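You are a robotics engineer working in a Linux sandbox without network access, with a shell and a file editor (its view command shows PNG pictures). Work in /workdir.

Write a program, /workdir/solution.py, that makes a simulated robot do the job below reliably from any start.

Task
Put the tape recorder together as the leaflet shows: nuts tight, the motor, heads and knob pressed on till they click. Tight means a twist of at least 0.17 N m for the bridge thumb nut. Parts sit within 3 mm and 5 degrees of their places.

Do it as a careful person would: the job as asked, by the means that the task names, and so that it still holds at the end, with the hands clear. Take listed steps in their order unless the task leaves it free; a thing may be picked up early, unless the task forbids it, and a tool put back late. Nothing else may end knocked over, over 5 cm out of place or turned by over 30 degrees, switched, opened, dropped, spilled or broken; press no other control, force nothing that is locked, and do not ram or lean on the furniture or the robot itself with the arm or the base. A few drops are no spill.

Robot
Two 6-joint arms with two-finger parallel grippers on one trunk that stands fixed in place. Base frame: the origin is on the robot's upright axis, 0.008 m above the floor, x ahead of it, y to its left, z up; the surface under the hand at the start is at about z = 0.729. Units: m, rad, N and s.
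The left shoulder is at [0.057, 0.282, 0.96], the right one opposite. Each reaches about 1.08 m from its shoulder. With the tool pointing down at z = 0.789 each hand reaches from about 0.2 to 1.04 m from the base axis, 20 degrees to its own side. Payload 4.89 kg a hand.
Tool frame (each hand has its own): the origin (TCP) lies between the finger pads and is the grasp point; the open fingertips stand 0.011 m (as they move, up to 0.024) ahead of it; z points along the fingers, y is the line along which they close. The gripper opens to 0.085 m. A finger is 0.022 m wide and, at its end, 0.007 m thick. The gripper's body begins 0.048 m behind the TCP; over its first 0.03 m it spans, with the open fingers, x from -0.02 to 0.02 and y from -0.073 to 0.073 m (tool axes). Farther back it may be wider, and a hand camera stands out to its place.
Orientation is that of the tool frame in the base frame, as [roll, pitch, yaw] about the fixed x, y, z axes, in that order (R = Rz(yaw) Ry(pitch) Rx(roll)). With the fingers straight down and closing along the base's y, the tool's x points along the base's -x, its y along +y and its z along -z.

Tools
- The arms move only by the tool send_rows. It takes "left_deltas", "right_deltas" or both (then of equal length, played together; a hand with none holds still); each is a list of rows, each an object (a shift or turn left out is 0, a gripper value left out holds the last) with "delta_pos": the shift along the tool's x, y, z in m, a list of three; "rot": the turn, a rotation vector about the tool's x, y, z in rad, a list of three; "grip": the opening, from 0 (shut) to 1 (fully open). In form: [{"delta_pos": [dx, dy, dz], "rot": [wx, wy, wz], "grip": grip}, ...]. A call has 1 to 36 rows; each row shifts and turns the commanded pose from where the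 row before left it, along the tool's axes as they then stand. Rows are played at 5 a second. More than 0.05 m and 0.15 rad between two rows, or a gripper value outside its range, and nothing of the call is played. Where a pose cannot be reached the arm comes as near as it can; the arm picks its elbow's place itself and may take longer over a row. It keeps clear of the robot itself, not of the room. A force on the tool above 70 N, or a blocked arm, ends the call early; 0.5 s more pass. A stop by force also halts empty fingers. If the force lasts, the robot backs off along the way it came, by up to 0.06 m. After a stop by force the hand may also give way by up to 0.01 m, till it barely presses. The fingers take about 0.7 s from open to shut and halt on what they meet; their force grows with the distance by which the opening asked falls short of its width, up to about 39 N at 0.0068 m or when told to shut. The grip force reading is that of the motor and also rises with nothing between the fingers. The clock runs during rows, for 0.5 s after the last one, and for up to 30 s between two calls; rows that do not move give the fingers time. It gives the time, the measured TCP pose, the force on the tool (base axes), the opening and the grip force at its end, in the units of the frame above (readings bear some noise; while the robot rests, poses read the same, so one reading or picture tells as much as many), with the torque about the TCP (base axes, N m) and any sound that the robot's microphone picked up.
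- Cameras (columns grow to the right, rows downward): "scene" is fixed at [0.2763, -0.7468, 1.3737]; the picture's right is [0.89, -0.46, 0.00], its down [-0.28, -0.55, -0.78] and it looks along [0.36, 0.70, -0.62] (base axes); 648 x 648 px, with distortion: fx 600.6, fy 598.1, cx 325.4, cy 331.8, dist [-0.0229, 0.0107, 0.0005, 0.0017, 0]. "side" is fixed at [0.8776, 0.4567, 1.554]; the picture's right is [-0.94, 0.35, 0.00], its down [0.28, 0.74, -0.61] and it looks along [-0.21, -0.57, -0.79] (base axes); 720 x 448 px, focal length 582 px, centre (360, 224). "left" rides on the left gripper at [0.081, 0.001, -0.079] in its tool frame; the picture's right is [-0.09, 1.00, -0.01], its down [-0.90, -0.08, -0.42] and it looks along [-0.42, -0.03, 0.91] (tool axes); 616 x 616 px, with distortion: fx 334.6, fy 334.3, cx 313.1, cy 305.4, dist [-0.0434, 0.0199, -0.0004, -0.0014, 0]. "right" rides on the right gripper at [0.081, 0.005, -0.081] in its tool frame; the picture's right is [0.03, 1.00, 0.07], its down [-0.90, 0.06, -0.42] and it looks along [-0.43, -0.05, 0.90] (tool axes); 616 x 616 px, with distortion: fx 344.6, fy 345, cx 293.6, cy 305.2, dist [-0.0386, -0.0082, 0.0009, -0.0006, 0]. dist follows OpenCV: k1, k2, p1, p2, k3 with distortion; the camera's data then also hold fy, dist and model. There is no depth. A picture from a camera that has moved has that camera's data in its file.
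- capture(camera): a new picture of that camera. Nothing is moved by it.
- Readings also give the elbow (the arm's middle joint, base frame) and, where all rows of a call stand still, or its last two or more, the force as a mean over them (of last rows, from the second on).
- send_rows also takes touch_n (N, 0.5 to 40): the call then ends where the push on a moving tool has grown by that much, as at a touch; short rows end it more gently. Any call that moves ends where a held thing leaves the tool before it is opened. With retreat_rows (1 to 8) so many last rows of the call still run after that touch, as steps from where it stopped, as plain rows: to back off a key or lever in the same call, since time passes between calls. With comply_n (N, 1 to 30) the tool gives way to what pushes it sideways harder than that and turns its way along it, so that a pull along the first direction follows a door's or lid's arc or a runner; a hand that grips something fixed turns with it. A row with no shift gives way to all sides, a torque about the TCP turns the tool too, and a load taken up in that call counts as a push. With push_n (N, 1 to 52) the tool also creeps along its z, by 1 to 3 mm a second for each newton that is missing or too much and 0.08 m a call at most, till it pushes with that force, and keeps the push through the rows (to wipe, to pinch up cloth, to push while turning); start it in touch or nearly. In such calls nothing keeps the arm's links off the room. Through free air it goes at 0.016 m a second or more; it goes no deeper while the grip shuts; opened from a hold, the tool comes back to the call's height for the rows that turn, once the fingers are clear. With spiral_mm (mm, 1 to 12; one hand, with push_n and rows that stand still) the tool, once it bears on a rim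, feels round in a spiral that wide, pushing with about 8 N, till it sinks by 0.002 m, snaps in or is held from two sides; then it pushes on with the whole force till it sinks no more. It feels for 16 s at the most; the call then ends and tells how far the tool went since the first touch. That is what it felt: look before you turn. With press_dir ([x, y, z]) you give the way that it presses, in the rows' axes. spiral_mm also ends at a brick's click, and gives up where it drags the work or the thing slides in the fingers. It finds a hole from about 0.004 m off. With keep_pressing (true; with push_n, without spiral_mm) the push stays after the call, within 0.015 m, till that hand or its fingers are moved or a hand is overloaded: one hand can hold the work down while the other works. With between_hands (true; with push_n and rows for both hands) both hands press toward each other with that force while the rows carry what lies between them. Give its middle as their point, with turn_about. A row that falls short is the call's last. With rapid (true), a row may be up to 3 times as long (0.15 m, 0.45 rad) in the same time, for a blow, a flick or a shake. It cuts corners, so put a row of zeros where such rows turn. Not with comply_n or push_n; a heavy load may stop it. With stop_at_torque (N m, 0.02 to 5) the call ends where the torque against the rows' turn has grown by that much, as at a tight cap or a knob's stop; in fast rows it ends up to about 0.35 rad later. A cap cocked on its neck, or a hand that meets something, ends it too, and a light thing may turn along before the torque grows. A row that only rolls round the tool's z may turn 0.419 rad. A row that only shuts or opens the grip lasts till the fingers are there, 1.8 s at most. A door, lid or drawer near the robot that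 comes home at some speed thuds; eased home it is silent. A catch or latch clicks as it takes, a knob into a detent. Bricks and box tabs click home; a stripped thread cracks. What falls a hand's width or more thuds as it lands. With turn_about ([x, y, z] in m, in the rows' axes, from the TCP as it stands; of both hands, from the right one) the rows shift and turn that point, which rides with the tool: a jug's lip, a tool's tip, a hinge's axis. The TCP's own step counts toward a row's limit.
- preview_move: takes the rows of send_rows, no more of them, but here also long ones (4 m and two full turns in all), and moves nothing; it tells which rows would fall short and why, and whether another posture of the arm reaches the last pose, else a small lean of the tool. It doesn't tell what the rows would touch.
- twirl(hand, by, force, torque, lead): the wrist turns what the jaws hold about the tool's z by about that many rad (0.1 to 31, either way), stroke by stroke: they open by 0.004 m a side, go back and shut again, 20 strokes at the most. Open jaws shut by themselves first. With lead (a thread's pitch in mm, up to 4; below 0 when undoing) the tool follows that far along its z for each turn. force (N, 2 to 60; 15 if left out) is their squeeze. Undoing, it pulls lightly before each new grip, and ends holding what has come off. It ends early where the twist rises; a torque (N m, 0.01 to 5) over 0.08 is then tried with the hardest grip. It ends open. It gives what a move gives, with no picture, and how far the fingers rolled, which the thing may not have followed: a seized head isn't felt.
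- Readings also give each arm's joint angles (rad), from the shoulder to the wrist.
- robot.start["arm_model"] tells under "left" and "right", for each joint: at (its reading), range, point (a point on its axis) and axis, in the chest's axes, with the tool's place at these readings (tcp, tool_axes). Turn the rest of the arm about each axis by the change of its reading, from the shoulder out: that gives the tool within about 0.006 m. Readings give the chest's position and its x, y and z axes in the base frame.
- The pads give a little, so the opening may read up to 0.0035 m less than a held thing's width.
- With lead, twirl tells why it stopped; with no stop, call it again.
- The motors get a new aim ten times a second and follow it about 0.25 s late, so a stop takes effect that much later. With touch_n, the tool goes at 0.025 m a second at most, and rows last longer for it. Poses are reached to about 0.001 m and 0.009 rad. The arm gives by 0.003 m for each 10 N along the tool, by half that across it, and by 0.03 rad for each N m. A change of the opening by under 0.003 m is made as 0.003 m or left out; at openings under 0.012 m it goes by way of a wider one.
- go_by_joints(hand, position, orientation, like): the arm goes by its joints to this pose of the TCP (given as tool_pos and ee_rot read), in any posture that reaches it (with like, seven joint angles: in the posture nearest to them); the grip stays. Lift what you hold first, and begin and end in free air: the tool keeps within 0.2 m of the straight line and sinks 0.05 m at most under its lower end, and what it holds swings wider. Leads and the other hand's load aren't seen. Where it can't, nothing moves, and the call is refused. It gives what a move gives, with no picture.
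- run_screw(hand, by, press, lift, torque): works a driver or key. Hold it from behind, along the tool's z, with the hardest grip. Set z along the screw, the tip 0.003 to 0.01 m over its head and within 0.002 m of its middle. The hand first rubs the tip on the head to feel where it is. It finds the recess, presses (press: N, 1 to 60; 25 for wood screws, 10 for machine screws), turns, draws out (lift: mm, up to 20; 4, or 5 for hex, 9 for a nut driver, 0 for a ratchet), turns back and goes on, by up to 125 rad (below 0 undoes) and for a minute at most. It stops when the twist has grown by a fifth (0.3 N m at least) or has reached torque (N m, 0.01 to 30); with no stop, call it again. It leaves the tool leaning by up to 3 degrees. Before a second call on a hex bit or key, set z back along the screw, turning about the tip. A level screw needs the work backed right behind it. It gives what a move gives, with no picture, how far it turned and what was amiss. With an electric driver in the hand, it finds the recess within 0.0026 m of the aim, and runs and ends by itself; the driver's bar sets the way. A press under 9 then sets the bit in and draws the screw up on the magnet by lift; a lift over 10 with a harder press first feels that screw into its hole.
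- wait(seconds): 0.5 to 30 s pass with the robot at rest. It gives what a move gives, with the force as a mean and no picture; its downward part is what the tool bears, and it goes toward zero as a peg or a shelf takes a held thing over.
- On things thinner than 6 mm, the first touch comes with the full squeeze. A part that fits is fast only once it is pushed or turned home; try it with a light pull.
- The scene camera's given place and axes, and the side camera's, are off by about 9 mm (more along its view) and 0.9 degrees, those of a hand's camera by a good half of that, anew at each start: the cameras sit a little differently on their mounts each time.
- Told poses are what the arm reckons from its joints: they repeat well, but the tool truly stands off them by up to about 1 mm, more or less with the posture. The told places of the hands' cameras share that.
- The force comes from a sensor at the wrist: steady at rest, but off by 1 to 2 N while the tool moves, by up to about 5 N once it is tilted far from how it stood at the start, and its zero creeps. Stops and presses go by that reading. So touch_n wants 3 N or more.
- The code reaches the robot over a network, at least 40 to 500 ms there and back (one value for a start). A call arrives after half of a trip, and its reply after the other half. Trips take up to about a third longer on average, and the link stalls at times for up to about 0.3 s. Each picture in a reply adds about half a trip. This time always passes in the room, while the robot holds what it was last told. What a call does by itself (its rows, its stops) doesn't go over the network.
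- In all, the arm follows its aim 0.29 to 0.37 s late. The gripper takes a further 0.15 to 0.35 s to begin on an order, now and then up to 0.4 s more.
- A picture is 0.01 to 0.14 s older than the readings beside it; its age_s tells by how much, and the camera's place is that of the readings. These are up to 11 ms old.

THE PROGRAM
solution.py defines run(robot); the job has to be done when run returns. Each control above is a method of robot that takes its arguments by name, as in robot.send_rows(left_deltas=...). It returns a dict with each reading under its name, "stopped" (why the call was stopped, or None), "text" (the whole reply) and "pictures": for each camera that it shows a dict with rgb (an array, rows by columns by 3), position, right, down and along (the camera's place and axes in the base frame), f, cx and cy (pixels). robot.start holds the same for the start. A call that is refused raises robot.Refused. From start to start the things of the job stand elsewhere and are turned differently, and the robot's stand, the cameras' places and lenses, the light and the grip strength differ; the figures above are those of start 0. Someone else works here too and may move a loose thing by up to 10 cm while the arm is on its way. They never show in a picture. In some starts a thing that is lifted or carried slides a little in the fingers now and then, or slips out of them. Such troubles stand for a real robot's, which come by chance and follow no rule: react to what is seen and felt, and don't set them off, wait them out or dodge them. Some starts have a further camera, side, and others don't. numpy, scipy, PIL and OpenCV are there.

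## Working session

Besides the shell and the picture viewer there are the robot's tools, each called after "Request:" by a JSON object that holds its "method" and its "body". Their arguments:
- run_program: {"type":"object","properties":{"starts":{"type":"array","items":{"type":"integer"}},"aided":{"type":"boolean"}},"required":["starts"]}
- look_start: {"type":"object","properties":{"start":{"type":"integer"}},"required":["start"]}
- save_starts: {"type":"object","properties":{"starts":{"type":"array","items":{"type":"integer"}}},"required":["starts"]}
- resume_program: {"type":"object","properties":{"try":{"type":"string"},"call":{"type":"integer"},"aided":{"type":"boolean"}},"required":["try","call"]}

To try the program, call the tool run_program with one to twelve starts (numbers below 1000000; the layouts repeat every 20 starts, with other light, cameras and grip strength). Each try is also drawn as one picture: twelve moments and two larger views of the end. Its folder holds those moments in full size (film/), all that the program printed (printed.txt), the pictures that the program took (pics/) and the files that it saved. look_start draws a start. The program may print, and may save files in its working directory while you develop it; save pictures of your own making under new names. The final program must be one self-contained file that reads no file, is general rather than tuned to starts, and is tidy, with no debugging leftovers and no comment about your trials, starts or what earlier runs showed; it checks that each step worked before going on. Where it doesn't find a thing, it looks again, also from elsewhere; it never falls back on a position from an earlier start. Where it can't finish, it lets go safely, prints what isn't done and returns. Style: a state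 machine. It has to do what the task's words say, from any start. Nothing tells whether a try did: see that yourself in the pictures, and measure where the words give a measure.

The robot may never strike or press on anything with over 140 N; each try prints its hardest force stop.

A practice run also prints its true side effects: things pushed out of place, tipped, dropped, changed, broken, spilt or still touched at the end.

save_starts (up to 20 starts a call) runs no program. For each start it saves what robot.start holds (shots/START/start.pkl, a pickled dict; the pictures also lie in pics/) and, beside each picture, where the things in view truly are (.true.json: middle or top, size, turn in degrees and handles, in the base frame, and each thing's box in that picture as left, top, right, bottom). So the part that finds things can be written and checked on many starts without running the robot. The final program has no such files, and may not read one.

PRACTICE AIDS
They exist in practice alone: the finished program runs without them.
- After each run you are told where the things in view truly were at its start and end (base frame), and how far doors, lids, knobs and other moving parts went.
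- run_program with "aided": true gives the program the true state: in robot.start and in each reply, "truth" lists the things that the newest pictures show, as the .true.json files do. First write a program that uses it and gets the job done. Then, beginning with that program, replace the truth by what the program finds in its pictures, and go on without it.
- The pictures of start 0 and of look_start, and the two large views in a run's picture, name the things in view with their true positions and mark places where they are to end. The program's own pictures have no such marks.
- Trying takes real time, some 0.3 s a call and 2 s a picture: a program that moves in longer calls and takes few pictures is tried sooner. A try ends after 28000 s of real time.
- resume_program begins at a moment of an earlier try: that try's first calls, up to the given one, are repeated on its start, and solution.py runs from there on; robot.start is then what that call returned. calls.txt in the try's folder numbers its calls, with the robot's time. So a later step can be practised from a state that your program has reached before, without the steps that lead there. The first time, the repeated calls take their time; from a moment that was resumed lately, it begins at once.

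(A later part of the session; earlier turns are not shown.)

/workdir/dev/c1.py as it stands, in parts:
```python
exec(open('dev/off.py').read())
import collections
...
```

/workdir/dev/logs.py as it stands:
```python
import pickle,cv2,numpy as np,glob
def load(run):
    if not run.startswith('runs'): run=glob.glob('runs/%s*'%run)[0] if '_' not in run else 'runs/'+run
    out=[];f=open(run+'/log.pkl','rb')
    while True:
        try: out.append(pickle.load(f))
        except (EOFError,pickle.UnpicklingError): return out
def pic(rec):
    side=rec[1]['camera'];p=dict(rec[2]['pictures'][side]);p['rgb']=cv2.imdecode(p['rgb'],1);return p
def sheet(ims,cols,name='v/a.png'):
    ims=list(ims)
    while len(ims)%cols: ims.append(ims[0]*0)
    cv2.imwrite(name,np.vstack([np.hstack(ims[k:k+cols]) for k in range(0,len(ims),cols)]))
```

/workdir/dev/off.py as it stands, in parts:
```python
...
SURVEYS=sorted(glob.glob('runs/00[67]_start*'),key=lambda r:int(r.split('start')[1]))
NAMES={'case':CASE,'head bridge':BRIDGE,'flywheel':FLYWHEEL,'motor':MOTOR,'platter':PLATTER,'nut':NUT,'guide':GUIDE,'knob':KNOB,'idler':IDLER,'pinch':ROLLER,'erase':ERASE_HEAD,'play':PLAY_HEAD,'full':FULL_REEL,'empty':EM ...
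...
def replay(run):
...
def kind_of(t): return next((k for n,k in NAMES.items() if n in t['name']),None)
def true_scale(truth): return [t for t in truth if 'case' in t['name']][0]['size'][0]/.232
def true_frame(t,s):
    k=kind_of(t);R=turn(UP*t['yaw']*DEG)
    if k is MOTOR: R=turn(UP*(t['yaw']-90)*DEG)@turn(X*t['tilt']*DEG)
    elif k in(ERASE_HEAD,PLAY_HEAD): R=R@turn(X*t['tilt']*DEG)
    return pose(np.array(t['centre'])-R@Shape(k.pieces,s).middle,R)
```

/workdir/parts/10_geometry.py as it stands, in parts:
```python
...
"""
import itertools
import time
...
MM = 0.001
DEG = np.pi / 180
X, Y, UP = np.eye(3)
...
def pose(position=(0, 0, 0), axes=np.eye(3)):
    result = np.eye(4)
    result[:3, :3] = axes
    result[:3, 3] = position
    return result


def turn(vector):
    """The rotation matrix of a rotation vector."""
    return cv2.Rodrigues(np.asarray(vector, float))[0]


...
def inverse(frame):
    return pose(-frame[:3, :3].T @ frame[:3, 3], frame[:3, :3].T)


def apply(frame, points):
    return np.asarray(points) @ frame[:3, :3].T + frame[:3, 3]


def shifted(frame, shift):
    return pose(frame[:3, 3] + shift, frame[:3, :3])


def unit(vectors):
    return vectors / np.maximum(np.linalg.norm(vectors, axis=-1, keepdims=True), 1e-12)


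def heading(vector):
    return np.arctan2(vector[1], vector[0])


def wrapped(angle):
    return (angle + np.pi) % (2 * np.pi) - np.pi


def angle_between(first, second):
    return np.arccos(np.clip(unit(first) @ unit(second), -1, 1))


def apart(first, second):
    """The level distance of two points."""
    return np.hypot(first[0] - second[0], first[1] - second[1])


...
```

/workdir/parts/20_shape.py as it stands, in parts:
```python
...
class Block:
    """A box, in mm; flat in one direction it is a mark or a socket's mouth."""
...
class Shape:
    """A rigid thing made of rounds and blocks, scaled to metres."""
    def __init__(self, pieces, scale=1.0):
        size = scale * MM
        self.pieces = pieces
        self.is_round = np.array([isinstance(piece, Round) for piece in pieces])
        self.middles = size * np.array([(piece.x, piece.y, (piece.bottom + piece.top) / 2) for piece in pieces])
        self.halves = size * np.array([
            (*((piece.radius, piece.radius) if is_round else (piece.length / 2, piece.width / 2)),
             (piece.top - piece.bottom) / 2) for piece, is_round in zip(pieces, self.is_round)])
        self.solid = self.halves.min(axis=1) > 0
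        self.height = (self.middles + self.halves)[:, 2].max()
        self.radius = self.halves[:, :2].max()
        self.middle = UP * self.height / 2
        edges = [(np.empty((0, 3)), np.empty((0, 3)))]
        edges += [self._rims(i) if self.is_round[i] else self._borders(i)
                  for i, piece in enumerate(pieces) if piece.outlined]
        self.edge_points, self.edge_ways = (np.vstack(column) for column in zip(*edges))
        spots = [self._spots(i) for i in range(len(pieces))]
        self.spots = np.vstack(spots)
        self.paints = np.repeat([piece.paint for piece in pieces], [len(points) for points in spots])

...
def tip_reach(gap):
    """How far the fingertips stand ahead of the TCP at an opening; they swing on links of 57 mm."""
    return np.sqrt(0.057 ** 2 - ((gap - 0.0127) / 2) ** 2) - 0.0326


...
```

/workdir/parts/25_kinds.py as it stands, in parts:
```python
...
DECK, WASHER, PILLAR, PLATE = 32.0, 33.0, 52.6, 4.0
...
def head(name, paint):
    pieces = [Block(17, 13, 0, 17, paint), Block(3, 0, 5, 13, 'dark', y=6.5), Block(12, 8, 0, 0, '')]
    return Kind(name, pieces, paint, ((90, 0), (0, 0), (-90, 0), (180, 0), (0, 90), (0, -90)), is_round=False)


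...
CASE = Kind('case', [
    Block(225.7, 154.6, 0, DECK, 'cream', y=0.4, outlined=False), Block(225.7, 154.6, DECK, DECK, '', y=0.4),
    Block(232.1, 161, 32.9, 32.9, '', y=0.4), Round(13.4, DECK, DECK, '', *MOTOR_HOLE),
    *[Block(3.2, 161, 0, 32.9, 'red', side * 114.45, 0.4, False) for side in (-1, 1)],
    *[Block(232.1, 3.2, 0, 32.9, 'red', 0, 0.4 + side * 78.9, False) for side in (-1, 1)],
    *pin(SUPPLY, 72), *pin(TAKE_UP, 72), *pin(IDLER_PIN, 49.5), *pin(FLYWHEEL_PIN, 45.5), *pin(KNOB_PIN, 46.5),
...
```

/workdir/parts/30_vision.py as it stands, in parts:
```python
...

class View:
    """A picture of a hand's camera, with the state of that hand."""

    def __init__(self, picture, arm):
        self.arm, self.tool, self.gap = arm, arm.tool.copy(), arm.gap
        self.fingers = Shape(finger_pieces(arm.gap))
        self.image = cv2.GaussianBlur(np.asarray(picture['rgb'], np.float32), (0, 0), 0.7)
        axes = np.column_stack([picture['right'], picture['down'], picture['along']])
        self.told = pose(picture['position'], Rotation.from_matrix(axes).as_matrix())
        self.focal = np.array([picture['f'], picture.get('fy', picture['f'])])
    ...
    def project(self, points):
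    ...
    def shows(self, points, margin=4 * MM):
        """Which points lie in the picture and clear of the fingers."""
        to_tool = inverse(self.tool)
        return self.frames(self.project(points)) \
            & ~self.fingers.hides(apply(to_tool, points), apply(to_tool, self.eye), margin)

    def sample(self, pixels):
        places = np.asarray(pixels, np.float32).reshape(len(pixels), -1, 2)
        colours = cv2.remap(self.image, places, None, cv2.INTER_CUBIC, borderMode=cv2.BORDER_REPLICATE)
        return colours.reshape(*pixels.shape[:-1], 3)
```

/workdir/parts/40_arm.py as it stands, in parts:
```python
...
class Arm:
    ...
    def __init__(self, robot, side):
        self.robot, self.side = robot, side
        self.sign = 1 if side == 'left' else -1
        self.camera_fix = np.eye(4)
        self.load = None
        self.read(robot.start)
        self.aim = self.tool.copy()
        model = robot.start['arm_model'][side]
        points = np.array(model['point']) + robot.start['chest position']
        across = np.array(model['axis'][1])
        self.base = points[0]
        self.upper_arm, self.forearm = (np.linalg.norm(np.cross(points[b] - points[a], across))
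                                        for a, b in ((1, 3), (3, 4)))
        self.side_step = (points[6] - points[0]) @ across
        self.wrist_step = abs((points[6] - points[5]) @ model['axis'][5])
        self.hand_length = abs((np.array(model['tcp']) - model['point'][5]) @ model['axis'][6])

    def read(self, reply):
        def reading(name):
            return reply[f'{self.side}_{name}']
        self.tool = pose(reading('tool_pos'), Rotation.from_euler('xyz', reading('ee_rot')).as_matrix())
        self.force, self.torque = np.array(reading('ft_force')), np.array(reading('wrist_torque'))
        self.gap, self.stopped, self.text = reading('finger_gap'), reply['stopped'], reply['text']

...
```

```bash
cd /workdir && cat >> parts/30_vision.py <<'EOF'

    def snap(self, pixels, normals, reach):
        """How far along each normal the nearest clear edge lies, in pixels, and how much that is worth."""
        steps = np.arange(-reach - 1, reach + 1.01, 0.5)
        along = normals[:, ::-1] * (1, -1)
        places = pixels[:, None, None] + steps[:, None, None] * normals[:, None, None] \
            + np.array([[-1], [0], [1]]) * along[:, None, None]
        profile = self.sample(places).mean(axis=2)
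        slope = np.linalg.norm(profile[:, 2:] - profile[:, :-2], axis=2)
        before, peak, after, steps = slope[:, :-2], slope[:, 1:-1], slope[:, 2:], steps[2:-2]
        merit = np.where((peak >= before) & (peak > after), np.sqrt(peak) * np.exp(-0.7 * (steps / reach) ** 2), 0)
        best = np.arange(len(pixels)), merit.argmax(axis=1)
        before, peak, after, found = before[best], peak[best], after[best], merit[best] > 0
        offsets = np.where(found, steps[best[1]] + (before - after) / 4 / np.minimum(before - 2 * peak + after, -1e-6), 0)
        return offsets, found * peak ** 2 / (peak ** 2 + 64) / (1 + (offsets / (0.3 * reach)) ** 2)

    def measure(self, points, ways, reach):
        """For points on edges: pixels gained across the edge per metre moved, pixels missing, and weights."""
        pixels = self.project(points)
        slopes = np.stack([self.project(points + axis * 1e-5) - pixels for axis in np.eye(3)], axis=1) / 1e-5
        along = (slopes * ways[:, :, None]).sum(axis=1)
        normals = unit(along)[:, ::-1] * (1, -1)
        offsets, weights = self.snap(pixels, normals, reach) if len(points) else (np.zeros(0), np.zeros(0))
        return (slopes * normals[:, None]).sum(axis=2), offsets, weights / EDGE_NOISE ** 2


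@dataclass(eq=False)
class Thing:
    """A part where it was seen. A fitted part has a holder, and follows it."""
    kind: Kind
    shape: Shape
    frame: np.ndarray
    score: float = 0.0
    holder: 'Thing' = None
    offset: np.ndarray = None

    @property
    def middle(self):
        return apply(self.frame, self.shape.middle)

    @property
    def tilt(self):
        return angle_between(self.frame[:3, 2], UP)

    def at(self, frame):
        return Thing(self.kind, self.shape, frame)

    def hides(self, points, eye, margin=-0.1 * MM):
        back = inverse(self.frame)
        return self.shape.hides(apply(back, points), apply(back, eye), margin)

    def outline(self, eye):
        """The points and directions of the edges that the thing turns to the eye."""
        eye = apply(inverse(self.frame), eye)
        points, ways = self.shape.edges(eye)
        seen = ~self.shape.hides(points, eye)
        return apply(self.frame, points[seen]), ways[seen] @ self.frame[:3, :3].T


def in_sight(points, eye, blockers):
    seen = np.ones(len(points), bool)
    for blocker in blockers:
        seen &= ~blocker.hides(points, eye, 0.8 * MM)
    return seen


def edge_terms(thing, view, reach, blockers=(), margin=4 * MM):
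    points, ways = thing.outline(view.eye)
    seen = view.shows(points, margin) & in_sight(points, view.eye, blockers)
    return (points[seen], *view.measure(points[seen], ways[seen], reach))


def motion_columns(points, slopes, frame):
    """What a small shift and turn in a frame does to the edges' offsets."""
    return np.hstack([slopes @ frame[:3, :3], np.cross(points - frame[:3, 3], slopes) @ frame[:3, :3]])


def motion(values):
    return pose(values[:3], turn(values[3:6]))


def solve(terms, values, spreads):
    """One step of weighted least squares, with the values drawn toward zero by their spreads."""
    columns, offsets, weights = (np.concatenate(column) for column in zip(*terms))
    stiffness = 1 / np.asarray(spreads) ** 2
    return values + np.linalg.solve(columns.T @ (columns * weights[:, None]) + np.diag(stiffness),
                                    columns.T @ (offsets * weights) - stiffness * values)


def fit(thing, views, freedom, blockers=(), reaches=(4, 3, 2, 2), axes=np.eye(3), margin=4 * MM):
    """Moves the thing till its edges lie on those in the views. Its freedom is in mm and degrees, along the axes."""
    pivot, first, values = pose(thing.middle, axes), thing.frame, np.zeros(6)
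    for reach in reaches:
        terms = []
        for view in views:
            points, slopes, offsets, weights = edge_terms(thing, view, reach, blockers, margin)
            terms.append((motion_columns(points, slopes, pivot), offsets, weights))
        values = solve(terms, values, np.array(freedom) * np.repeat((MM, DEG), 3))
        thing.frame = pivot @ motion(values) @ inverse(pivot) @ first
    return thing


class Overhead:
    """A patch of a view, redrawn as from straight above, in which a thing's likeness can be slid about."""

    def __init__(self, view, middle, span, margin, cell):
        self.view, self.middle, self.cell = view, np.array(middle, float), cell
        self.span, self.margin = int(span / cell), int(margin / cell)
        steps = np.arange(-self.span - self.margin, self.span + self.margin + 1) * cell
        self.grid = self.middle + steps[:, None, None] * X + steps[:, None] * Y
        coarse = self.grid[::4, ::4]
        shown = view.shows(coarse.reshape(-1, 3)).reshape(coarse.shape[:2])
        self.shown = cv2.resize(shown.astype(np.float32), self.grid.shape[:2]) > 0.99
        self.colours = np.maximum(view.sample(view.project(self.grid)) / view.arm.mat_colour, 0.01).astype(np.float32)
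        self.paints = {}

    def paint(self, name):
        """How well each cell's hue, saturation and brightness suit a paint."""
        if name not in self.paints:
            hue, saturation, brightness = cv2.split(cv2.cvtColor(self.colours, cv2.COLOR_RGB2HSV))
            match = 1.0
            for value, (low, high), soft in zip(((hue + 60) % 360 - 60, saturation, brightness), PAINTS[name], SOFTNESS):
                match = match * np.clip(1 + np.minimum(value - low, high - value) / soft, 0, 1)
            self.paints[name] = np.where(self.shown, match, np.float32(0.4))
        return self.paints[name]

    @functools.cached_property
    def contrast(self):
        """The products of the colour slopes along x and y, without those of soft shadows."""
        levels = np.log(self.colours + 0.15)
        levels = cv2.GaussianBlur(levels, (0, 0), 0.6) - cv2.GaussianBlur(levels, (0, 0), 4)
        along_x, along_y = np.gradient(levels, axis=(0, 1))
        return [(a * b).sum(axis=2) for a, b in ((along_x, along_x), (along_x, along_y), (along_y, along_y))]

    @functools.cached_property
    def plain(self):
        xx, _, yy = self.contrast
        return np.where(self.shown, 1 / (1 + ((xx + yy) / (3 * FAINT) ** 2) ** 2), np.float32(0.7))

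    @functools.cached_property
    def edges(self):
        """For each direction, how clearly an edge runs that way through each cell."""
        xx, xy, yy = self.contrast
        whole = (xx + yy + FAINT ** 2 + 0.3 * cv2.GaussianBlur(xx + yy, (0, 0), 2.5)) / 1.1
        maps = []
        for angle in np.arange(DIRECTIONS) * np.pi / DIRECTIONS:
            cosine, sine = float(np.cos(angle)), float(np.sin(angle))
            across = (xx * sine ** 2 - 2 * xy * sine * cosine + yy * cosine ** 2) / whole
            maps.append(np.where(self.shown, np.minimum(across, 1) ** 3, np.float32(0.25)))
        return maps

    def cells(self, points):
        """Where the points appear, in cells from the middle."""
        eye = self.view.eye
        rays = points - eye
        return (eye + rays * (self.middle[2] - eye[2]) / rays[:, 2:] - self.middle)[:, :2] / self.cell

    def slide(self, maps, points, stride=1):
        """The mean of the maps at the points, for every level shift within the span."""
        size = 2 * self.span + 1
        corners = np.clip(np.rint(self.cells(points)).astype(int) + self.margin, 0, 2 * self.margin)
        total = np.zeros((size, size), np.float32)[::stride, ::stride].copy()
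        for values, (row, column) in zip(maps, corners.tolist()):
            total += values[row:row + size:stride, column:column + size:stride]
        return total / max(len(points), 1)

    def likeness(self, thing, blockers=()):
        """How much the patch looks like the thing, by its edges, paints and plain surroundings, for every shift."""
        eye = self.view.eye
        points, ways = thing.outline(eye)
        seen = in_sight(points, eye, blockers)
        runs = self.cells(points[seen] + ways[seen] * 1e-4) - self.cells(points[seen])
        directions = np.rint(heading(runs.T) / np.pi * DIRECTIONS).astype(int) % DIRECTIONS
        edges = self.slide([self.edges[direction] for direction in directions], points[seen])
        spots = apply(thing.frame, thing.shape.spots)
        seen = ~thing.hides(spots, eye) & (thing.shape.paints != '') & in_sight(spots, eye, blockers)
        paints = self.slide([self.paint(name) for name in thing.shape.paints[seen]], spots[seen])
        rim = points[(self.cells(points) @ COMPASS[:, :2].T).argmax(axis=0)] + COMPASS * 5 * MM
        return edges * (0.15 + 0.85 * paints) * (0.5 + 0.5 * self.slide([self.plain] * len(rim), rim))

    def peak(self, scores, stride=1):
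        """The best score and the shift that gives it."""
        index = np.unravel_index(scores.argmax(), scores.shape)
        return float(scores[index]), np.append((np.array(index) * stride - self.span) * self.cell, 0)
EOF
python3 - <<'EOF'
s=open('/workdir/parts/30_vision.py').read()
s=s.replace('''
class View:''','''
EDGE_NOISE = 0.7  # pixels
FAINT = 0.018  # the slope of the log brightness, per cell, below which an edge is lost in the grain
DIRECTIONS = 12
COMPASS = np.array([(np.cos(angle), np.sin(angle), 0) for angle in (np.arange(16) + 0.5) * np.pi / 8])
ANY = (-999, 999)
SOFTNESS = (7, 0.12, 0.2)
PAINTS = {  # ranges of hue, saturation and brightness, where the mat is a grey of brightness one
    'red': ((-16, 10), (0.33, 1), ANY), 'orange': ((14, 30), (0.55, 1), ANY), 'tan': ((17, 34), (0.25, 0.6), ANY),
    'brass': ((35, 54), (0.38, 1), ANY), 'yellow': ((37, 56), (0.45, 1), ANY), 'green': ((118, 158), (0.22, 1), ANY),
    'blue': ((204, 228), (0.38, 1), ANY), 'cream': (ANY, (0, 0.2), (0.6, 9)), 'steel': (ANY, (0, 0.13), (0.3, 9)),
    'white': (ANY, (0, 0.1), (0.7, 9)), 'dark': (ANY, (0, 0.2), (0, 0.75)), 'black': (ANY, ANY, (0, 0.5))}


class View:''',1)
open('/workdir/parts/30_vision.py','w').write(s)
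s=open('/workdir/parts/10_geometry.py').read()
s=s.replace("import itertools","import functools\nimport itertools")
open('/workdir/parts/10_geometry.py','w').write(s)
s=open('/workdir/parts/25_kinds.py').read()
s=s.replace("Block(3, 0, 5, 13, 'dark', y=6.5)","Block(3, 0, 5, 13, '', y=6.5)")
open('/workdir/parts/25_kinds.py','w').write(s)
s=open('/workdir/parts/40_arm.py').read()
s=s.replace("        self.load = None\n","        self.mat_colour = np.full(3, 145.0)\n        self.load = None\n")
open('/workdir/parts/40_arm.py','w').write(s)
EOF
cat > parts/45_finding.py <<'EOF'


# ---------------------------------------------------------------------------------------------------- finding things

def grade(thing, views, blockers=()):
    """Scores the thing where it is, by the better of the nearest views that show it."""
    middle = thing.middle[None]
    views = [view for view in views if view.shows(middle)[0] and in_sight(middle + UP * 0.01, view.eye, blockers)[0]]
    scores = []
    for view in sorted(views, key=lambda view: np.linalg.norm(view.eye - middle))[:4]:
        cell = np.clip(np.linalg.norm(view.eye - middle) / 330, 0.6 * MM, 1.2 * MM)
        patch = Overhead(view, thing.middle, 1.2 * MM, thing.shape.extent + 0.015, cell)
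        scores.append(patch.likeness(thing, blockers).max())
    thing.score = float(np.mean(sorted(scores)[-3:])) if scores else 0.0
    return thing


def rim_sightings(view, middle, span, scales):
    """Where the case's red rim may lie in a view: poses with their scales, either way round."""
    patch = Overhead(view, middle + UP * WASHER * MM, span, 0.165, 1.3 * MM)
    red = cv2.dilate(patch.paint('red'), np.ones((7, 7), np.uint8))
    steps = np.linspace(-0.9, 0.9, 10)
    square = np.array([(a, b, 0) for step in steps for side in (-1, 1) for a, b in ((step, side), (side, step))])
    found = []
    for scale, yaw in itertools.product(scales, np.arange(0, 180, 3) * DEG):
        frame = pose(patch.middle, turn(UP * yaw))
        rim, inside = (patch.slide([red] * len(square), apply(frame, square * size * scale * MM), 3)
                       for size in ((114.5, 79, 0), (102, 66, 0)))
        score, shift = patch.peak(cv2.GaussianBlur(rim - inside, (0, 0), 0.7), 3)
        found.append((score, shift, yaw, scale))
    score, shift, yaw, scale = max(found, key=lambda entry: entry[0])
    return [(pose(middle + shift, turn(UP * (yaw + flip))), scale) for flip in (0, np.pi) if score > 0.25]


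def find_case(views, middle, span, scales):
    """The likeliest case in any of the views, with its scale."""
    found = [(Thing(CASE, None, None), 1.0)]
    for view in views:
        for frame, scale in rim_sightings(view, middle, span, scales):
            case = fit(Thing(CASE, Shape(CASE.pieces, scale), frame), [view], (8, 8, 8, 0.3, 0.3, 3),
                       reaches=(7, 7, 5, 4, 3, 2))
            found.append((grade(case, [view]), scale))
    return max(found, key=lambda entry: entry[0].score)


def pad_terms(view, reach):
    """The edges of the open finger pads that stand out against the table."""
    tip = tip_reach(view.gap) - 0.4 * MM
    edges = [((-10.6 * MM, 0, tip + z * MM), UP) for z in np.linspace(-33, -6, 10)]
    edges += [((x * MM, 0, tip), X) for x in np.linspace(-6, 6, 8)]
    points = np.array([point + Y * side * view.gap / 2 for side in (-1, 1) for point, _ in edges])
    ways = np.array([way for _, way in edges] * 2)
    points = apply(view.tool, points)
    return (points, *view.measure(points, ways @ view.tool[:3, :3].T, reach))


def calibrate(arm, views, case, scale):
    """Finds how a hand's camera sits on its bracket, from the case and the finger pads; gives the case and its scale."""
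    scale, first_frame, first_fix = float(scale), case.frame, arm.camera_fix
    own_poses = []
    for view in views:
        patch = Overhead(view, case.frame[:3, 3] + UP * WASHER * MM, 0.03, 0.17, 1.3 * MM)
        trials = [(*patch.peak(patch.likeness(case.at(shifted(case.frame, UP * lift)))), lift)
                  for lift in np.arange(-0.024, 0.025, 0.003)]
        _, shift, lift = max(trials, key=lambda entry: entry[0])
        own = fit(case.at(shifted(case.frame, shift + UP * lift)), [view], (8, 8, 8, 1, 1, 2), reaches=(6, 5, 4, 3, 2))
        own_poses.append(own)
    spreads = [0.03] * 3 + [0.002, 0.002, 0.1, 0.05] + [0.005] * 3 + [0.01] * 3 + ([3e-4] * 3 + [7e-4] * 3) * len(views)
    values, told = np.zeros(len(spreads)), [view.told for view in views]
    for pad_reach in (0, 0, 0, 12, 12, 8, 5, 3, 2, 2):
        terms = []
        for index, (view, own) in enumerate(zip(views, own_poses)):
            if pad_reach:
                points, slopes, offsets, weights = edge_terms(case, view, 2.5)
            else:
                seen = apply(own.frame, own.shape.edge_points[::12])
                seen = apply(view.frame @ inverse(told[index] @ first_fix), seen)
                points = apply(case.frame, case.shape.edge_points[::12])
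                wanted = view.eye + (seen - view.eye) * (1 + values[6])
                slopes, offsets = np.tile(np.eye(3), (len(points), 1)) / MM, (wanted - points).ravel() / MM
                points, weights = np.repeat(points, 3, axis=0), np.full(len(offsets), 0.1)
            columns = np.zeros((len(points), len(values)))
            columns[:, :6] = motion_columns(points, slopes, case.frame)
            columns[:, 6] = slopes @ (view.eye - case.frame[:3, 3])
            columns[:, 7:13] = columns[:, 13 + 6 * index:19 + 6 * index] = -motion_columns(points, slopes, view.frame)
            terms.append((columns, offsets, weights))
            if pad_reach:
                points, slopes, offsets, weights = pad_terms(view, pad_reach)
                columns = np.zeros((len(points), len(values)))
                columns[:, 7:13] = -motion_columns(points, slopes, view.frame)
                terms.append((columns, offsets, weights / len(views)))
        values = solve(terms, values, spreads)
        case = Thing(CASE, Shape(CASE.pieces, scale * (1 + values[6])), first_frame @ motion(values))
        arm.camera_fix = first_fix @ motion(values[7:])
        for index, view in enumerate(views):
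            nudged = told[index] @ motion(values[13 + 6 * index:])
            view.tool, view.told = nudged @ inverse(view.told) @ view.tool, nudged
    return case, scale * (1 + values[6])


def learn_mat_colour(arm, views, level):
    places = np.array([(x, y, level) for x in np.arange(0.45, 0.85, 0.01) for y in np.arange(-0.3, 0.3, 0.01)])
    arm.mat_colour = np.median(np.vstack([view.sample(view.project(places))[view.shows(places, 0.01)]
                                          for view in views if view.arm is arm]), axis=0)
EOF
sed -i 's/        self.middle = UP \* self.height \/ 2/        self.middle = UP * self.height \/ 2\n        self.extent = np.linalg.norm(np.abs(self.middles - self.middle) + self.halves, axis=1).max()/' parts/20_shape.py
cat > dev/c2.py <<'EOF'
exec(open('dev/off.py').read())
out={}
for run in SURVEYS:
    arms,views,truth=replay(run);s=true_scale(truth)
    T=true_frame([t for t in truth if 'case' in t['name']][0],s)
    t0=time.time()
    over=[[v for v in views if v.arm is a][0] for a in arms.values()]
    for a in arms.values(): learn_mat_colour(a,over,.735)
    case,sc=find_case(over,np.array([.72,0,.735]),.33,np.arange(.89,1.12,.037))
    d=lambda c:'%s %.1f'%(((c.frame-T)[:3,3]*1000).round(1),wrapped(heading(c.frame[:3,0])-heading(T[:3,0]))/DEG)
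    print(run[5:],'%.2f'%case.score,d(case),'%.3f'%(sc/s),'%.1fs'%(time.time()-t0),end=' | ')
    for a in arms.values():
        vs=[v for v in views if v.arm is a][:5]
        case,sc=calibrate(a,vs,case,sc)
        print(d(case),'%.4f'%(sc/s),(a.camera_fix[:3,3]*1000).round(1),'%.2f'%grade(case,vs).score,'pad %.2f'%np.median(np.abs(np.concatenate([pad_terms(v,5)[2] for v in vs]))),end=' | ')
    print('%.1fs'%(time.time()-t0))
    out[run]=(case.frame,sc,{k:(a.camera_fix,a.mat_colour) for k,a in arms.items()})
pickle.dump(out,open('dev/calib.pkl','wb'))
EOF
python3 dev/c2.py
```

```text
007_start0 0.26 [-2.9 -2.7  6.4] 0.0 0.965 1.5s | [-0.9 -0.1  2.1] -0.4 0.9929 [ 0.9 -2.7 -1.9] 0.38 pad 0.63 | [-0.6 -0.1  0.5] -0.0 1.0007 [ 6.  -0.6 -7.2] 0.52 pad 0.28 | 3.8s
006_start1 0.17 [ -0.   12.5 -10.6] 0.1 1.032 1.4s | [0.7 3.9 0.8] -1.9 0.9897 [-0.3 -1.6 -2.3] 0.08 pad 0.33 | Traceback (most recent call last):
  File "/workdir/dev/c2.py", line 14, in <module>
    case,sc=calibrate(a,vs,case,sc)
            ~~~~~~~~~^^^^^^^^^^^^^^
  File "parts/45_finding.py", line 80, in calibrate
    slopes, offsets = np.tile(np.eye(3), (len(points), 1)) / MM, (wanted - points).ravel() / MM
                                                                  ~~~~~~~^~~~~~~~
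ValueError: operands could not be broadcast together with shapes (47,3) (46,3) 
```

```bash
cd /workdir && python3 - <<'EOF'
s=open('/workdir/parts/45_finding.py').read()
a=s.index('def calibrate');b=s.index('def learn_mat')
s=s[:a]+'''def lock_on(case, view, span, depth):
    """The case as this view alone shows it, within a level span and a depth of where it is thought to be."""
    patch = Overhead(view, case.frame[:3, 3] + UP * WASHER * MM, span, 0.17, 1.3 * MM)
    lifts = np.outer(np.arange(-depth, depth + 1e-6, 0.003), unit(view.eye - case.middle))
    _, shift, lift = max([(*patch.peak(patch.likeness(case.at(shifted(case.frame, lift)))), lift) for lift in lifts],
                         key=lambda entry: entry[0])
    return fit(case.at(shifted(case.frame, shift + lift)), [view], (4, 4, 4, 1, 1, 2), reaches=(3, 3, 2, 2, 2))


def calibrate(arm, views, case, scale):
    """Finds how a hand's camera sits on its bracket, from the case and the finger pads; gives the case and its scale.

    The unknowns are the case's pose and scale, the camera's seat, and a small error of the arm in each view.
    """
    spreads = [0.03] * 3 + [0.002, 0.002, 0.1, 0.05] + [0.005] * 3 + [0.01] * 3 + ([3e-4] * 3 + [7e-4] * 3) * len(views)
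    values, first_frame, first_told = np.zeros(len(spreads)), case.frame, [view.told for view in views]
    for pad_reach in (0, 0, 10, 7, 5, 3, 2, 2):
        terms = []
        for index, view in enumerate(views):
            seen = case if pad_reach else lock_on(case, view, 0.025, 0.006 if values.any() else 0.03)
            points, slopes, offsets, weights = edge_terms(seen, view, 2)
            thought = apply(case.frame @ inverse(seen.frame), points)
            columns = np.zeros((len(points), len(values)))
            columns[:, :6] = motion_columns(thought, slopes, case.frame)
            columns[:, 6] = (slopes * (thought - case.frame[:3, 3])).sum(axis=1)
            columns[:, 7:13] = columns[:, 13 + 6 * index:19 + 6 * index] = -motion_columns(thought, slopes, view.frame)
            terms.append((columns, offsets + (slopes * (points - thought)).sum(axis=1), weights))
            if pad_reach:
                points, slopes, offsets, weights = pad_terms(view, pad_reach)
                columns = np.zeros((len(points), len(values)))
                columns[:, 7:13] = -motion_columns(points, slopes, view.frame)
                terms.append((columns, offsets, weights / len(views)))
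        values = solve(terms, values, spreads)
        case = Thing(CASE, Shape(CASE.pieces, scale * (1 + values[6])), first_frame @ motion(values))
        arm.camera_fix = motion(values[7:])
        for index, view in enumerate(views):
            told = first_told[index] @ motion(values[13 + 6 * index:])
            view.tool, view.told = told @ inverse(view.told) @ view.tool, told
    return case, scale * (1 + values[6])


'''+s[b:]
s=s.replace('''            case = fit(Thing(CASE, Shape(CASE.pieces, scale), frame), [view], (8, 8, 8, 0.3, 0.3, 3),
                       reaches=(7, 7, 5, 4, 3, 2))
''','''            case = lock_on(Thing(CASE, Shape(CASE.pieces, scale), frame), view, 0.008, 0.012)
''')
open('/workdir/parts/45_finding.py','w').write(s)
EOF
cat >> dev/off.py <<'EOF'
def draw(thing,v,size=400,pad=12,blockers=(),text='',margin=4*MM):
    p,sl,off,w=edge_terms(thing,v,2,blockers,margin);uv=v.project(p);al=v.project(thing.outline(v.eye)[0])
    c=(al.min(0)+al.max(0))/2;r=(al.max(0)-al.min(0)).max()/2+pad;s=size/2/r
    M=np.array([[-s,0,size/2+s*c[0]],[0,-s,size/2+s*c[1]]])
    im=cv2.warpAffine(v.raw[:,:,::-1].copy(),M,(size,size),flags=cv2.INTER_CUBIC);im=(255*(im/255.)**.75).astype(np.uint8)
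    for q,x in zip(uv@M[:,:2].T+M[:,2],w*EDGE_NOISE**2): cv2.circle(im,tuple(np.round(q*16).astype(int)),18,(0,255,0) if x>.3 else (255,0,255),-1,cv2.LINE_AA,4)
    cv2.putText(im,text,(3,14),0,.5,(0,0,0),3);cv2.putText(im,text,(3,14),0,.5,(0,255,255),1)
    return im
EOF
python3 dev/c2.py
```

```text
007_start0 0.30 [-3.7 -2.6  9.6] 0.5 0.965 1.7s | [-0.9 -0.   1. ] -0.2 0.9975 [ 0.6 -2.6 -2.2] 0.39 pad 0.55 | [-0.6 -0.1  0.5] -0.0 1.0009 [ 6.  -0.6 -7.2] 0.52 pad 0.29 | 5.0s
006_start1 0.19 [-2.2  0.2 -0.1] -0.2 0.994 1.6s | [-1.4 -0.8 -0.8] -0.0 0.9996 [ 0.2 -1.  -2.6] 0.39 pad 0.20 | [-0.7 -0.7  0.2] 0.1 0.9989 [1.7 0.3 7.5] 0.48 pad 0.31 | 4.9s
007_start2 0.30 [  0.    7.6 -11.6] 0.9 1.041 1.5s | [-0.6 -0.2 -0.7] 0.3 1.0011 [-3.7 -1.5 -6.7] 0.43 pad 0.36 | [-0.9 -0.7 -1.4] 0.5 0.9987 [ 2.3 -1.8 11.2] 0.53 pad 0.34 | 4.7s
006_start3 0.27 [ 2.1 11.7 -2.5] 0.3 1.031 1.6s | [-0.4  0.3  0. ] -0.5 0.9978 [-5.   1.8  7.8] 0.49 pad 0.22 | [-0.3 -0.5  0.3] -0.4 0.9991 [-3.2  0.3 12.5] 0.48 pad 0.28 | 5.0s
006_start5 0.20 [  3.2 -11.3   2.7] -0.3 1.000 1.6s | [-1.  -0.1  1. ] -0.4 0.9986 [0.3 3.2 1.6] 0.46 pad 0.31 | [-0.5  0.1  0.6] -0.4 1.0016 [ 9.6 -4.1  0.5] 0.45 pad 0.31 | 4.8s
006_start7 0.32 [-5.2 -3.4  2.5] -0.3 0.992 1.6s | [-0.7 -0.3 -0.4] -0.4 1.0006 [0.3 9.6 4.3] 0.42 pad 0.36 | [-0.9 -0.4 -1.4] -0.3 1.0006 [ 2.6 -0.8  0.7] 0.52 pad 0.14 | 4.9s
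007_start8 0.24 [ 0.8  2.  -3.4] 0.2 1.003 1.6s | [ 0.1  0.7 -0.5] -0.1 0.9968 [-6.2  0.5  0.4] 0.40 pad 0.19 | [0.1 0.5 0. ] -0.2 0.9973 [ 6.3  2.  -3.8] 0.38 pad 0.41 | 4.8s
007_start9 0.23 [-6.8  6.1  3.2] 0.5 0.982 1.5s | [-1.9 -0.2 -0.4] 0.0 0.9955 [-1.   0.4  4. ] 0.42 pad 0.28 | [-0.3  0.1 -0. ] 0.1 0.9992 [ 2.9 -1.9 -4.4] 0.38 pad 0.39 | 4.7s
007_start12 0.25 [ 4.3  4.8 -3.8] 0.8 1.012 1.5s | [-0.8 -0.2  0.2] 0.0 1.0006 [-4.2 -0.7 -0.2] 0.48 pad 0.37 | [-0.8 -0.4  0.7] 0.2 1.0009 [ 4.6 -0.7 -4.9] 0.39 pad 0.39 | 4.7s
007_start14 0.21 [-1.  -0.8 -5.9] 0.5 0.972 1.5s | [-0.2 -0.8  0.9] 0.4 0.9955 [ -6.4  -3.9 -10.3] 0.38 pad 0.54 | [-0.8  0.4  0.7] 0.4 0.9967 [ -0.8   0.4 -15.2] 0.34 pad 0.16 | 4.7s
007_start16 0.23 [ 7.7  0.7 -5.7] 0.1 1.003 1.6s | [-0.1  0.2  0.8] -0.0 0.9943 [-3.1 -1.  -0.8] 0.42 pad 0.25 | [ 0.1 -0.2  0.4] 0.1 0.9974 [ 4.1  0.5 -1.8] 0.51 pad 0.29 | 4.7s
007_start18 0.19 [-5.4 -3.7  0.1] 0.3 1.000 1.6s | [-0.8  0.1  1. ] 0.3 0.9960 [-1.4  4.1  0.9] 0.37 pad 0.42 | [-0.5 -0.2  0.9] 0.4 0.9967 [-0.5  0.8 -6.7] 0.31 pad 0.27 | 4.7s
```

```bash
cd /workdir && cat > dev/c3.py <<'EOF'
exec(open('dev/off.py').read())
C=pickle.load(open('dev/calib.pkl','rb'));ims=[]
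for run,side,k in(('runs/007_start9','left',1),('runs/007_start18','right',2)):
    arms,views,truth=replay(run);s=true_scale(truth);F,sc,cal=C[run]
    a=arms[side];a.mat_colour=cal[side][1];vs=[v for v in views if v.arm is a][:5]
    case,sc=calibrate(a,vs,Thing(CASE,Shape(CASE.pieces,sc),F),sc);print(sc/s)
    ims.append(draw(case,vs[k],950))
sheet(ims,2)
EOF
python3 dev/c3.py
```

```text
0.9949034855430663
0.9960209046910408
```

View /workdir/v/a.png

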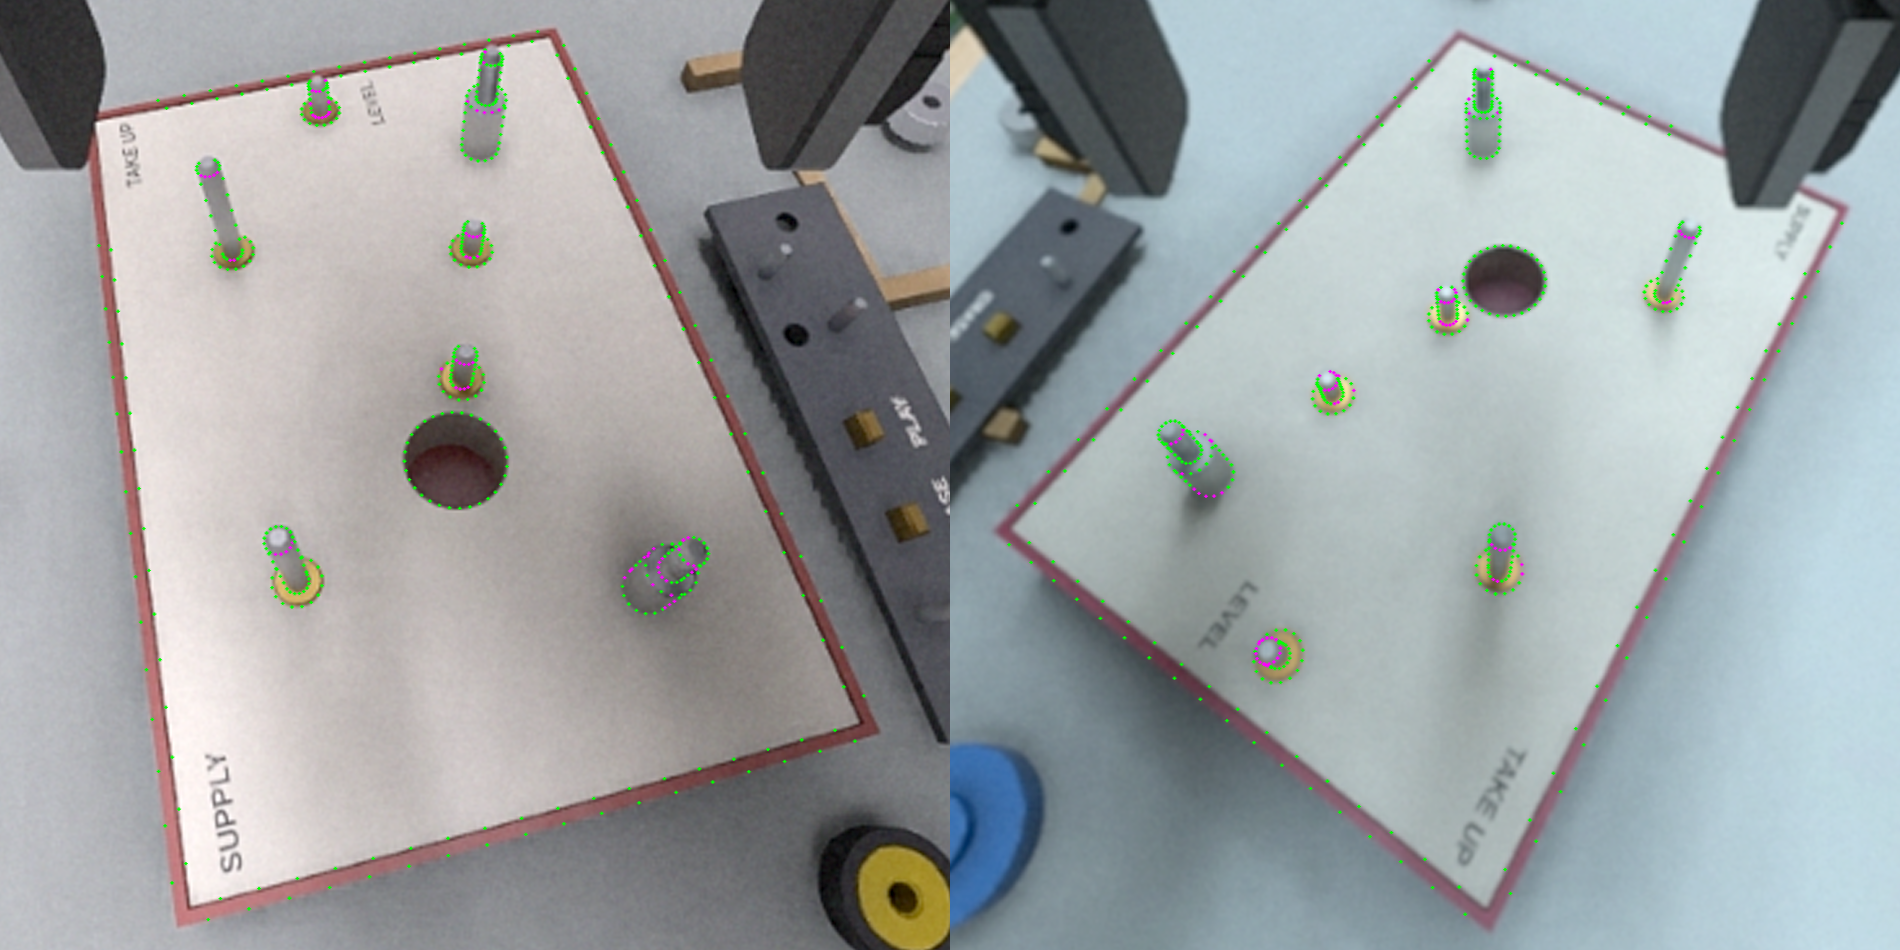

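```bash
cd /workdir && cat >> parts/45_finding.py <<'EOF'


def resting_poses(kind, shape, rests):
    """The kind's poses on a level top at the origin, turned in steps that its outline can't slip through."""
    for about_x, about_y in rests:
        axes = turn(X * about_x * DEG) @ turn(Y * about_y * DEG)
        middle = axes @ shape.middle
        lying = pose((-middle[0], -middle[1], -(shape.edge_points @ axes[2]).min()), axes)
        count = 1 if kind.is_round and about_x % 180 == 0 else 24 if shape.extent < 0.06 else 120
        for yaw in np.arange(count) * 2 * np.pi / count:
            yield pose(axes=turn(UP * yaw)) @ lying


def sightings(patch, kind, shape, rests, level, blockers=()):
    """The likeliest few poses of a kind in a patch, on a top at that level."""
    if cv2.blur(patch.paint(kind.key_paint) * (1 - patch.plain) * patch.shown, (7, 7)).max() < 0.15:
        return []
    found = []
    for rest in rests:
        frames = [shifted(frame, (*patch.middle[:2], level)) for frame in resting_poses(kind, shape, [rest])]
        stack = np.array([patch.likeness(Thing(kind, shape, frame), blockers) for frame in frames])
        scores = stack.max(axis=0)
        for _ in range(2):
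            score, shift = patch.peak(scores)
            row, column = np.unravel_index(scores.argmax(), scores.shape)
            if score > 0.08:
                found.append(Thing(kind, shape, shifted(frames[stack[:, row, column].argmax()], shift), score))
            cv2.circle(scores, (int(column), int(row)), int(0.015 / patch.cell), 0, -1)
    return found


def nearest_views(views, place, count):
    """The views that see a place from nearest, and not from low down."""
    views = [view for view in views if view.shows(place[None])[0] and angle_between(view.eye - place, UP) < 58 * DEG]
    return sorted(views, key=lambda view: np.linalg.norm(view.eye - place))[:count]


def thin_out(things, count):
    """The best of the things, each well away from the better ones."""
    kept = []
    for thing in sorted(things, key=lambda thing: -thing.score):
        if all(apart(thing.middle, other.middle) > 0.01 or angle_between(thing.frame[:3, 2], other.frame[:3, 2]) > 0.5
               for other in kept):
            kept.append(thing)
    return kept[:count]
EOF
cat > dev/c4.py <<'EOF'
exec(open('dev/off.py').read())
C=pickle.load(open('dev/calib.pkl','rb'))
def setup(run):
    arms,views,truth=replay(run);F,sc,cal=C[run]
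    for k,a in arms.items(): a.camera_fix=cal[k][0];learn_mat_colour(a,views,F[2,3])
    return arms,views,truth,Thing(CASE,Shape(CASE.pieces,sc),F),sc
if __name__=='__main__':
  for run in SURVEYS[int(sys.argv[1])::2]:
    arms,views,truth,case,sc=setup(run);z=case.frame[2,3];t0=time.time()
    kinds=[k for k in NAMES.values() if k is not CASE and k is not BRIDGE];shapes={k:Shape(k.pieces,sc) for k in kinds};found={k:[] for k in kinds}
    for x in np.arange(.39,1.06,.11):
        for y in np.arange(-.495,.5,.11):
            m=np.array([x,y,z+.012])
            for v in nearest_views(views,m,3):
                patch=Overhead(v,m,.06,.05,MM)
                for k in kinds: found[k]+=sightings(patch,k,shapes[k],k.rests[:1],z)
    t1=time.time();line=run[9:]+' '
    for k in kinds:
        c=thin_out(found[k],8)
        for t in c:
            fit(t,nearest_views(views,t.middle,4),(2,2,1,1,1,8),[case],(2,2,2));grade(t,views,[case])
        c=thin_out(c,8);tr=[t for t in truth if kind_of(t) is k]
        good=[t for t in c if any(apart(u['centre'],t.middle)<.004 for u in tr)] if tr else c[:1];bad=[t for t in c if all(apart(t.middle,g.middle)>.01 for g in good)]
        on=lambda t:next((u['name'].split()[-1][:4] for u in truth if apart(u['centre'],t.middle)<max(u['size'][:2])/2),'-')
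        line+='%s %s%s/%s | '%(k.name.split()[0][:5],','.join('%.0f'%(100*t.score) for t in good),'!!' if len(good)<len(tr) else '','%.0f%s'%(100*bad[0].score,on(bad[0])) if bad else '')
    print(line,'%.0f+%.0fs'%(t1-t0,time.time()-t1),flush=True)
EOF
(python3 dev/c4.py 0 > v/o0 2>&1 & python3 dev/c4.py 1 > v/o1 2>&1; wait); cat v/o0 v/o1
```

```text
Traceback (most recent call last):
  File "/workdir/dev/c4.py", line 21, in <module>
    fit(t,nearest_views(views,t.middle,4),(2,2,1,1,1,8),[case],(2,2,2));grade(t,views,[case])
    ~~~^^^^^^^^^^^^^^^^^^^^^^^^^^^^^^^^^^^^^^^^^^^^^^^^^^^^^^^^^^^^^^^^
  File "parts/30_vision.py", line 159, in fit
    values = solve(terms, values, np.array(freedom) * np.repeat((MM, DEG), 3))
  File "parts/30_vision.py", line 145, in solve
    columns, offsets, weights = (np.concatenate(column) for column in zip(*terms))
    ^^^^^^^^^^^^^^^^^^^^^^^^^
ValueError: not enough values to unpack (expected 3, got 0)
start1 flywh 64/10- | motor 38/19- | platt 62,54/14- | thumb 64,49/28- | tape 45,39/11- | knob 61/8- | idler 63/12- | pinch 60/18moto | erase 67,65/17- | play 52/34- | full 54/5- | empty 61/34- |  15+4s
Traceback (most recent call last):
  File "/workdir/dev/c4.py", line 21, in <module>
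    fit(t,nearest_views(views,t.middle,4),(2,2,1,1,1,8),[case],(2,2,2));grade(t,views,[case])
    ~~~^^^^^^^^^^^^^^^^^^^^^^^^^^^^^^^^^^^^^^^^^^^^^^^^^^^^^^^^^^^^^^^^
  File "parts/30_vision.py", line 159, in fit
    values = solve(terms, values, np.array(freedom) * np.repeat((MM, DEG), 3))
  File "parts/30_vision.py", line 145, in solve
    columns, offsets, weights = (np.concatenate(column) for column in zip(*terms))
    ^^^^^^^^^^^^^^^^^^^^^^^^^
ValueError: not enough values to unpack (expected 3, got 0)
```

```bash
cd /workdir && sed -i 's/    for reach in reaches:\r\?$/    for reach in reaches if views else ():/' parts/30_vision.py && (python3 dev/c4.py 0 > v/o0 2>&1 & python3 dev/c4.py 1 > v/o1 2>&1; wait); cat v/o0 v/o1
```

```text
start0 flywh 62/6flyw | motor !!/24- | platt 62,55/14- | thumb 64,59/32head | tape 56,52/27- | knob 64/23- | idler 66/12- | pinch 59/15whee | erase 67,63/1- | play 55/40- | full 51/17- | empty 54/20- |  14+4s
start2 flywh 61/5- | motor 43/23- | platt 63,59/16- | thumb 64,62/38- | tape 46,38/11- | knob 65/16reel | idler 65/17- | pinch 64/18whee | erase 61,57/19- | play 57/28- | full 56/9- | empty 50/21- |  16+4s
start5 flywh 59/9reel | motor !!/32brid | platt 70,56/19- | thumb 64,64/37roll | tape 45,43/17- | knob 72/16- | idler 56/12nut | pinch 63/14whee | erase 65,63/14- | play 61,58/31- | full 66/4- | empty 59/15- |  15+4s
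start8 flywh 70/10reel | motor 35/13- | platt 56,55/14- | thumb 70,59/37head | tape 40,38/14- | knob 63/8roll | idler 67/12nut | pinch 49/23- | erase 65/13- | play 49/23- | full 50/26flyw | empty 44/21- |  13+4s
start12 flywh 59/12reel | motor 37/22case | platt 66,64/11- | thumb 64,46/31roll | tape 45,44/11- | knob 62/8- | idler 75/10nut | pinch 55/16whee | erase 54,16/14- | play 51/27- | full 66/11- | empty 44/32- |  14+4s
start16 flywh 61/7flyw | motor !!/22- | platt 66,56/12- | thumb 68,59/27roll | tape 54,42/14- | knob 66/19reel | idler 67/11nut | pinch 57/17whee | erase 63,53/23- | play 58,58/26- | full 35/13- | empty 47/17- |  16+4s
start1 flywh 64/10- | motor 38/19- | platt 62,54/14- | thumb 64,49/28- | tape 45,39/11- | knob 61/8- | idler 63/12- | pinch 60/18moto | erase 67,65/17- | play 52/34- | full 54/5- | empty 61/34- |  13+4s
start3 flywh 44/21reel | motor 42/14- | platt 71,62/12- | thumb 70,41/27roll | tape 47,46/17- | knob 72/17- | idler 62/8- | pinch 76/15whee | erase 71/16- | play 57,19/29brid | full 47/13- | empty 55/20flyw |  17+4s
start7 flywh 46/15- | motor 33/16- | platt 61,57/13- | thumb 61,57/35- | tape 48,41/10- | knob 60/15reel | idler 66/16- | pinch 61/16- | erase 58/14- | play 57/32- | full 54/12- | empty 62/27- |  14+4s
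start9 flywh 69/12reel | motor !!/19brid | platt 60,55/13- | thumb 62,51/33roll | tape 42,42/16- | knob 55/39- | idler 75/14nut | pinch 55/14whee | erase 57/17- | play 59/36- | full 50/12- | empty 52/16- |  14+4s
start14 flywh 64/10reel | motor 45/25- | platt 56,49/15- | thumb 57,53/30roll | tape 53,39/26- | knob 61/11reel | idler 68/14- | pinch 52/17whee | erase 58,54/2- | play 66/27- | full 55/23flyw | empty 69/24- |  15+4s
start18 flywh 49/10reel | motor !!/29- | platt 69,60/14- | thumb 61,48/26- | tape 41,40/22- | knob 41/24- | idler 59/11nut | pinch 52/13moto | erase 43,31,21/22- | play 43,43/27- | full 52/12- | empty 62/22- |  15+4s
```

```bash
cd /workdir && cat > dev/c5.py <<'EOF'
__name__='x';exec(open('dev/c4.py').read())
ims=[]
for run in [SURVEYS[i] for i in(0,4,7,10,11,2)]:
    arms,views,truth,case,sc=setup(run);z=case.frame[2,3]
    t=[t for t in truth if 'motor' in t['name']][0];sh=Shape(MOTOR.pieces,sc)
    m=Thing(MOTOR,sh,true_frame(t,sc));vs=nearest_views(views,m.middle,4)
    fit(m,vs,(2,2,1,1,1,8),[case],(2,2,2));grade(m,views,[case])
    sg=[max([x.score for x in sightings(Overhead(v,np.r_[m.middle[:2]+.02,z+.012],.06,.05,MM),MOTOR,sh,MOTOR.rests[:1],z)]+[0]) for v in vs]
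    print(run,t['centre'],t['tilt'],(m.middle-t['centre'])*1000,'%.1f'%((m.middle[2]-z)*1000/sc),'%.2f'%m.score,np.round(sg,2))
    ims+=[draw(m,v,310) for v in vs[:3]]
print(apply(next(resting_poses(MOTOR,sh,MOTOR.rests)),sh.middle)/sc*1000)
sheet(ims,6)
EOF
python3 dev/c5.py
```

```text
Traceback (most recent call last):
  File "/workdir/dev/c5.py", line 1, in <module>
    __name__='x';exec(open('dev/c4.py').read())
                 ~~~~^^^^^^^^^^^^^^^^^^^^^^^^^^
  File "<string>", line 1, in <module>
  File "<string>", line 4, in <module>
  File "parts/30_vision.py", line 88, in <module>
    @dataclass(eq=False)
     ~~~~~~~~~^^^^^^^^^^
AttributeError: 'NoneType' object has no attribute '__dict__'. Did you mean: '__dir__'?
```

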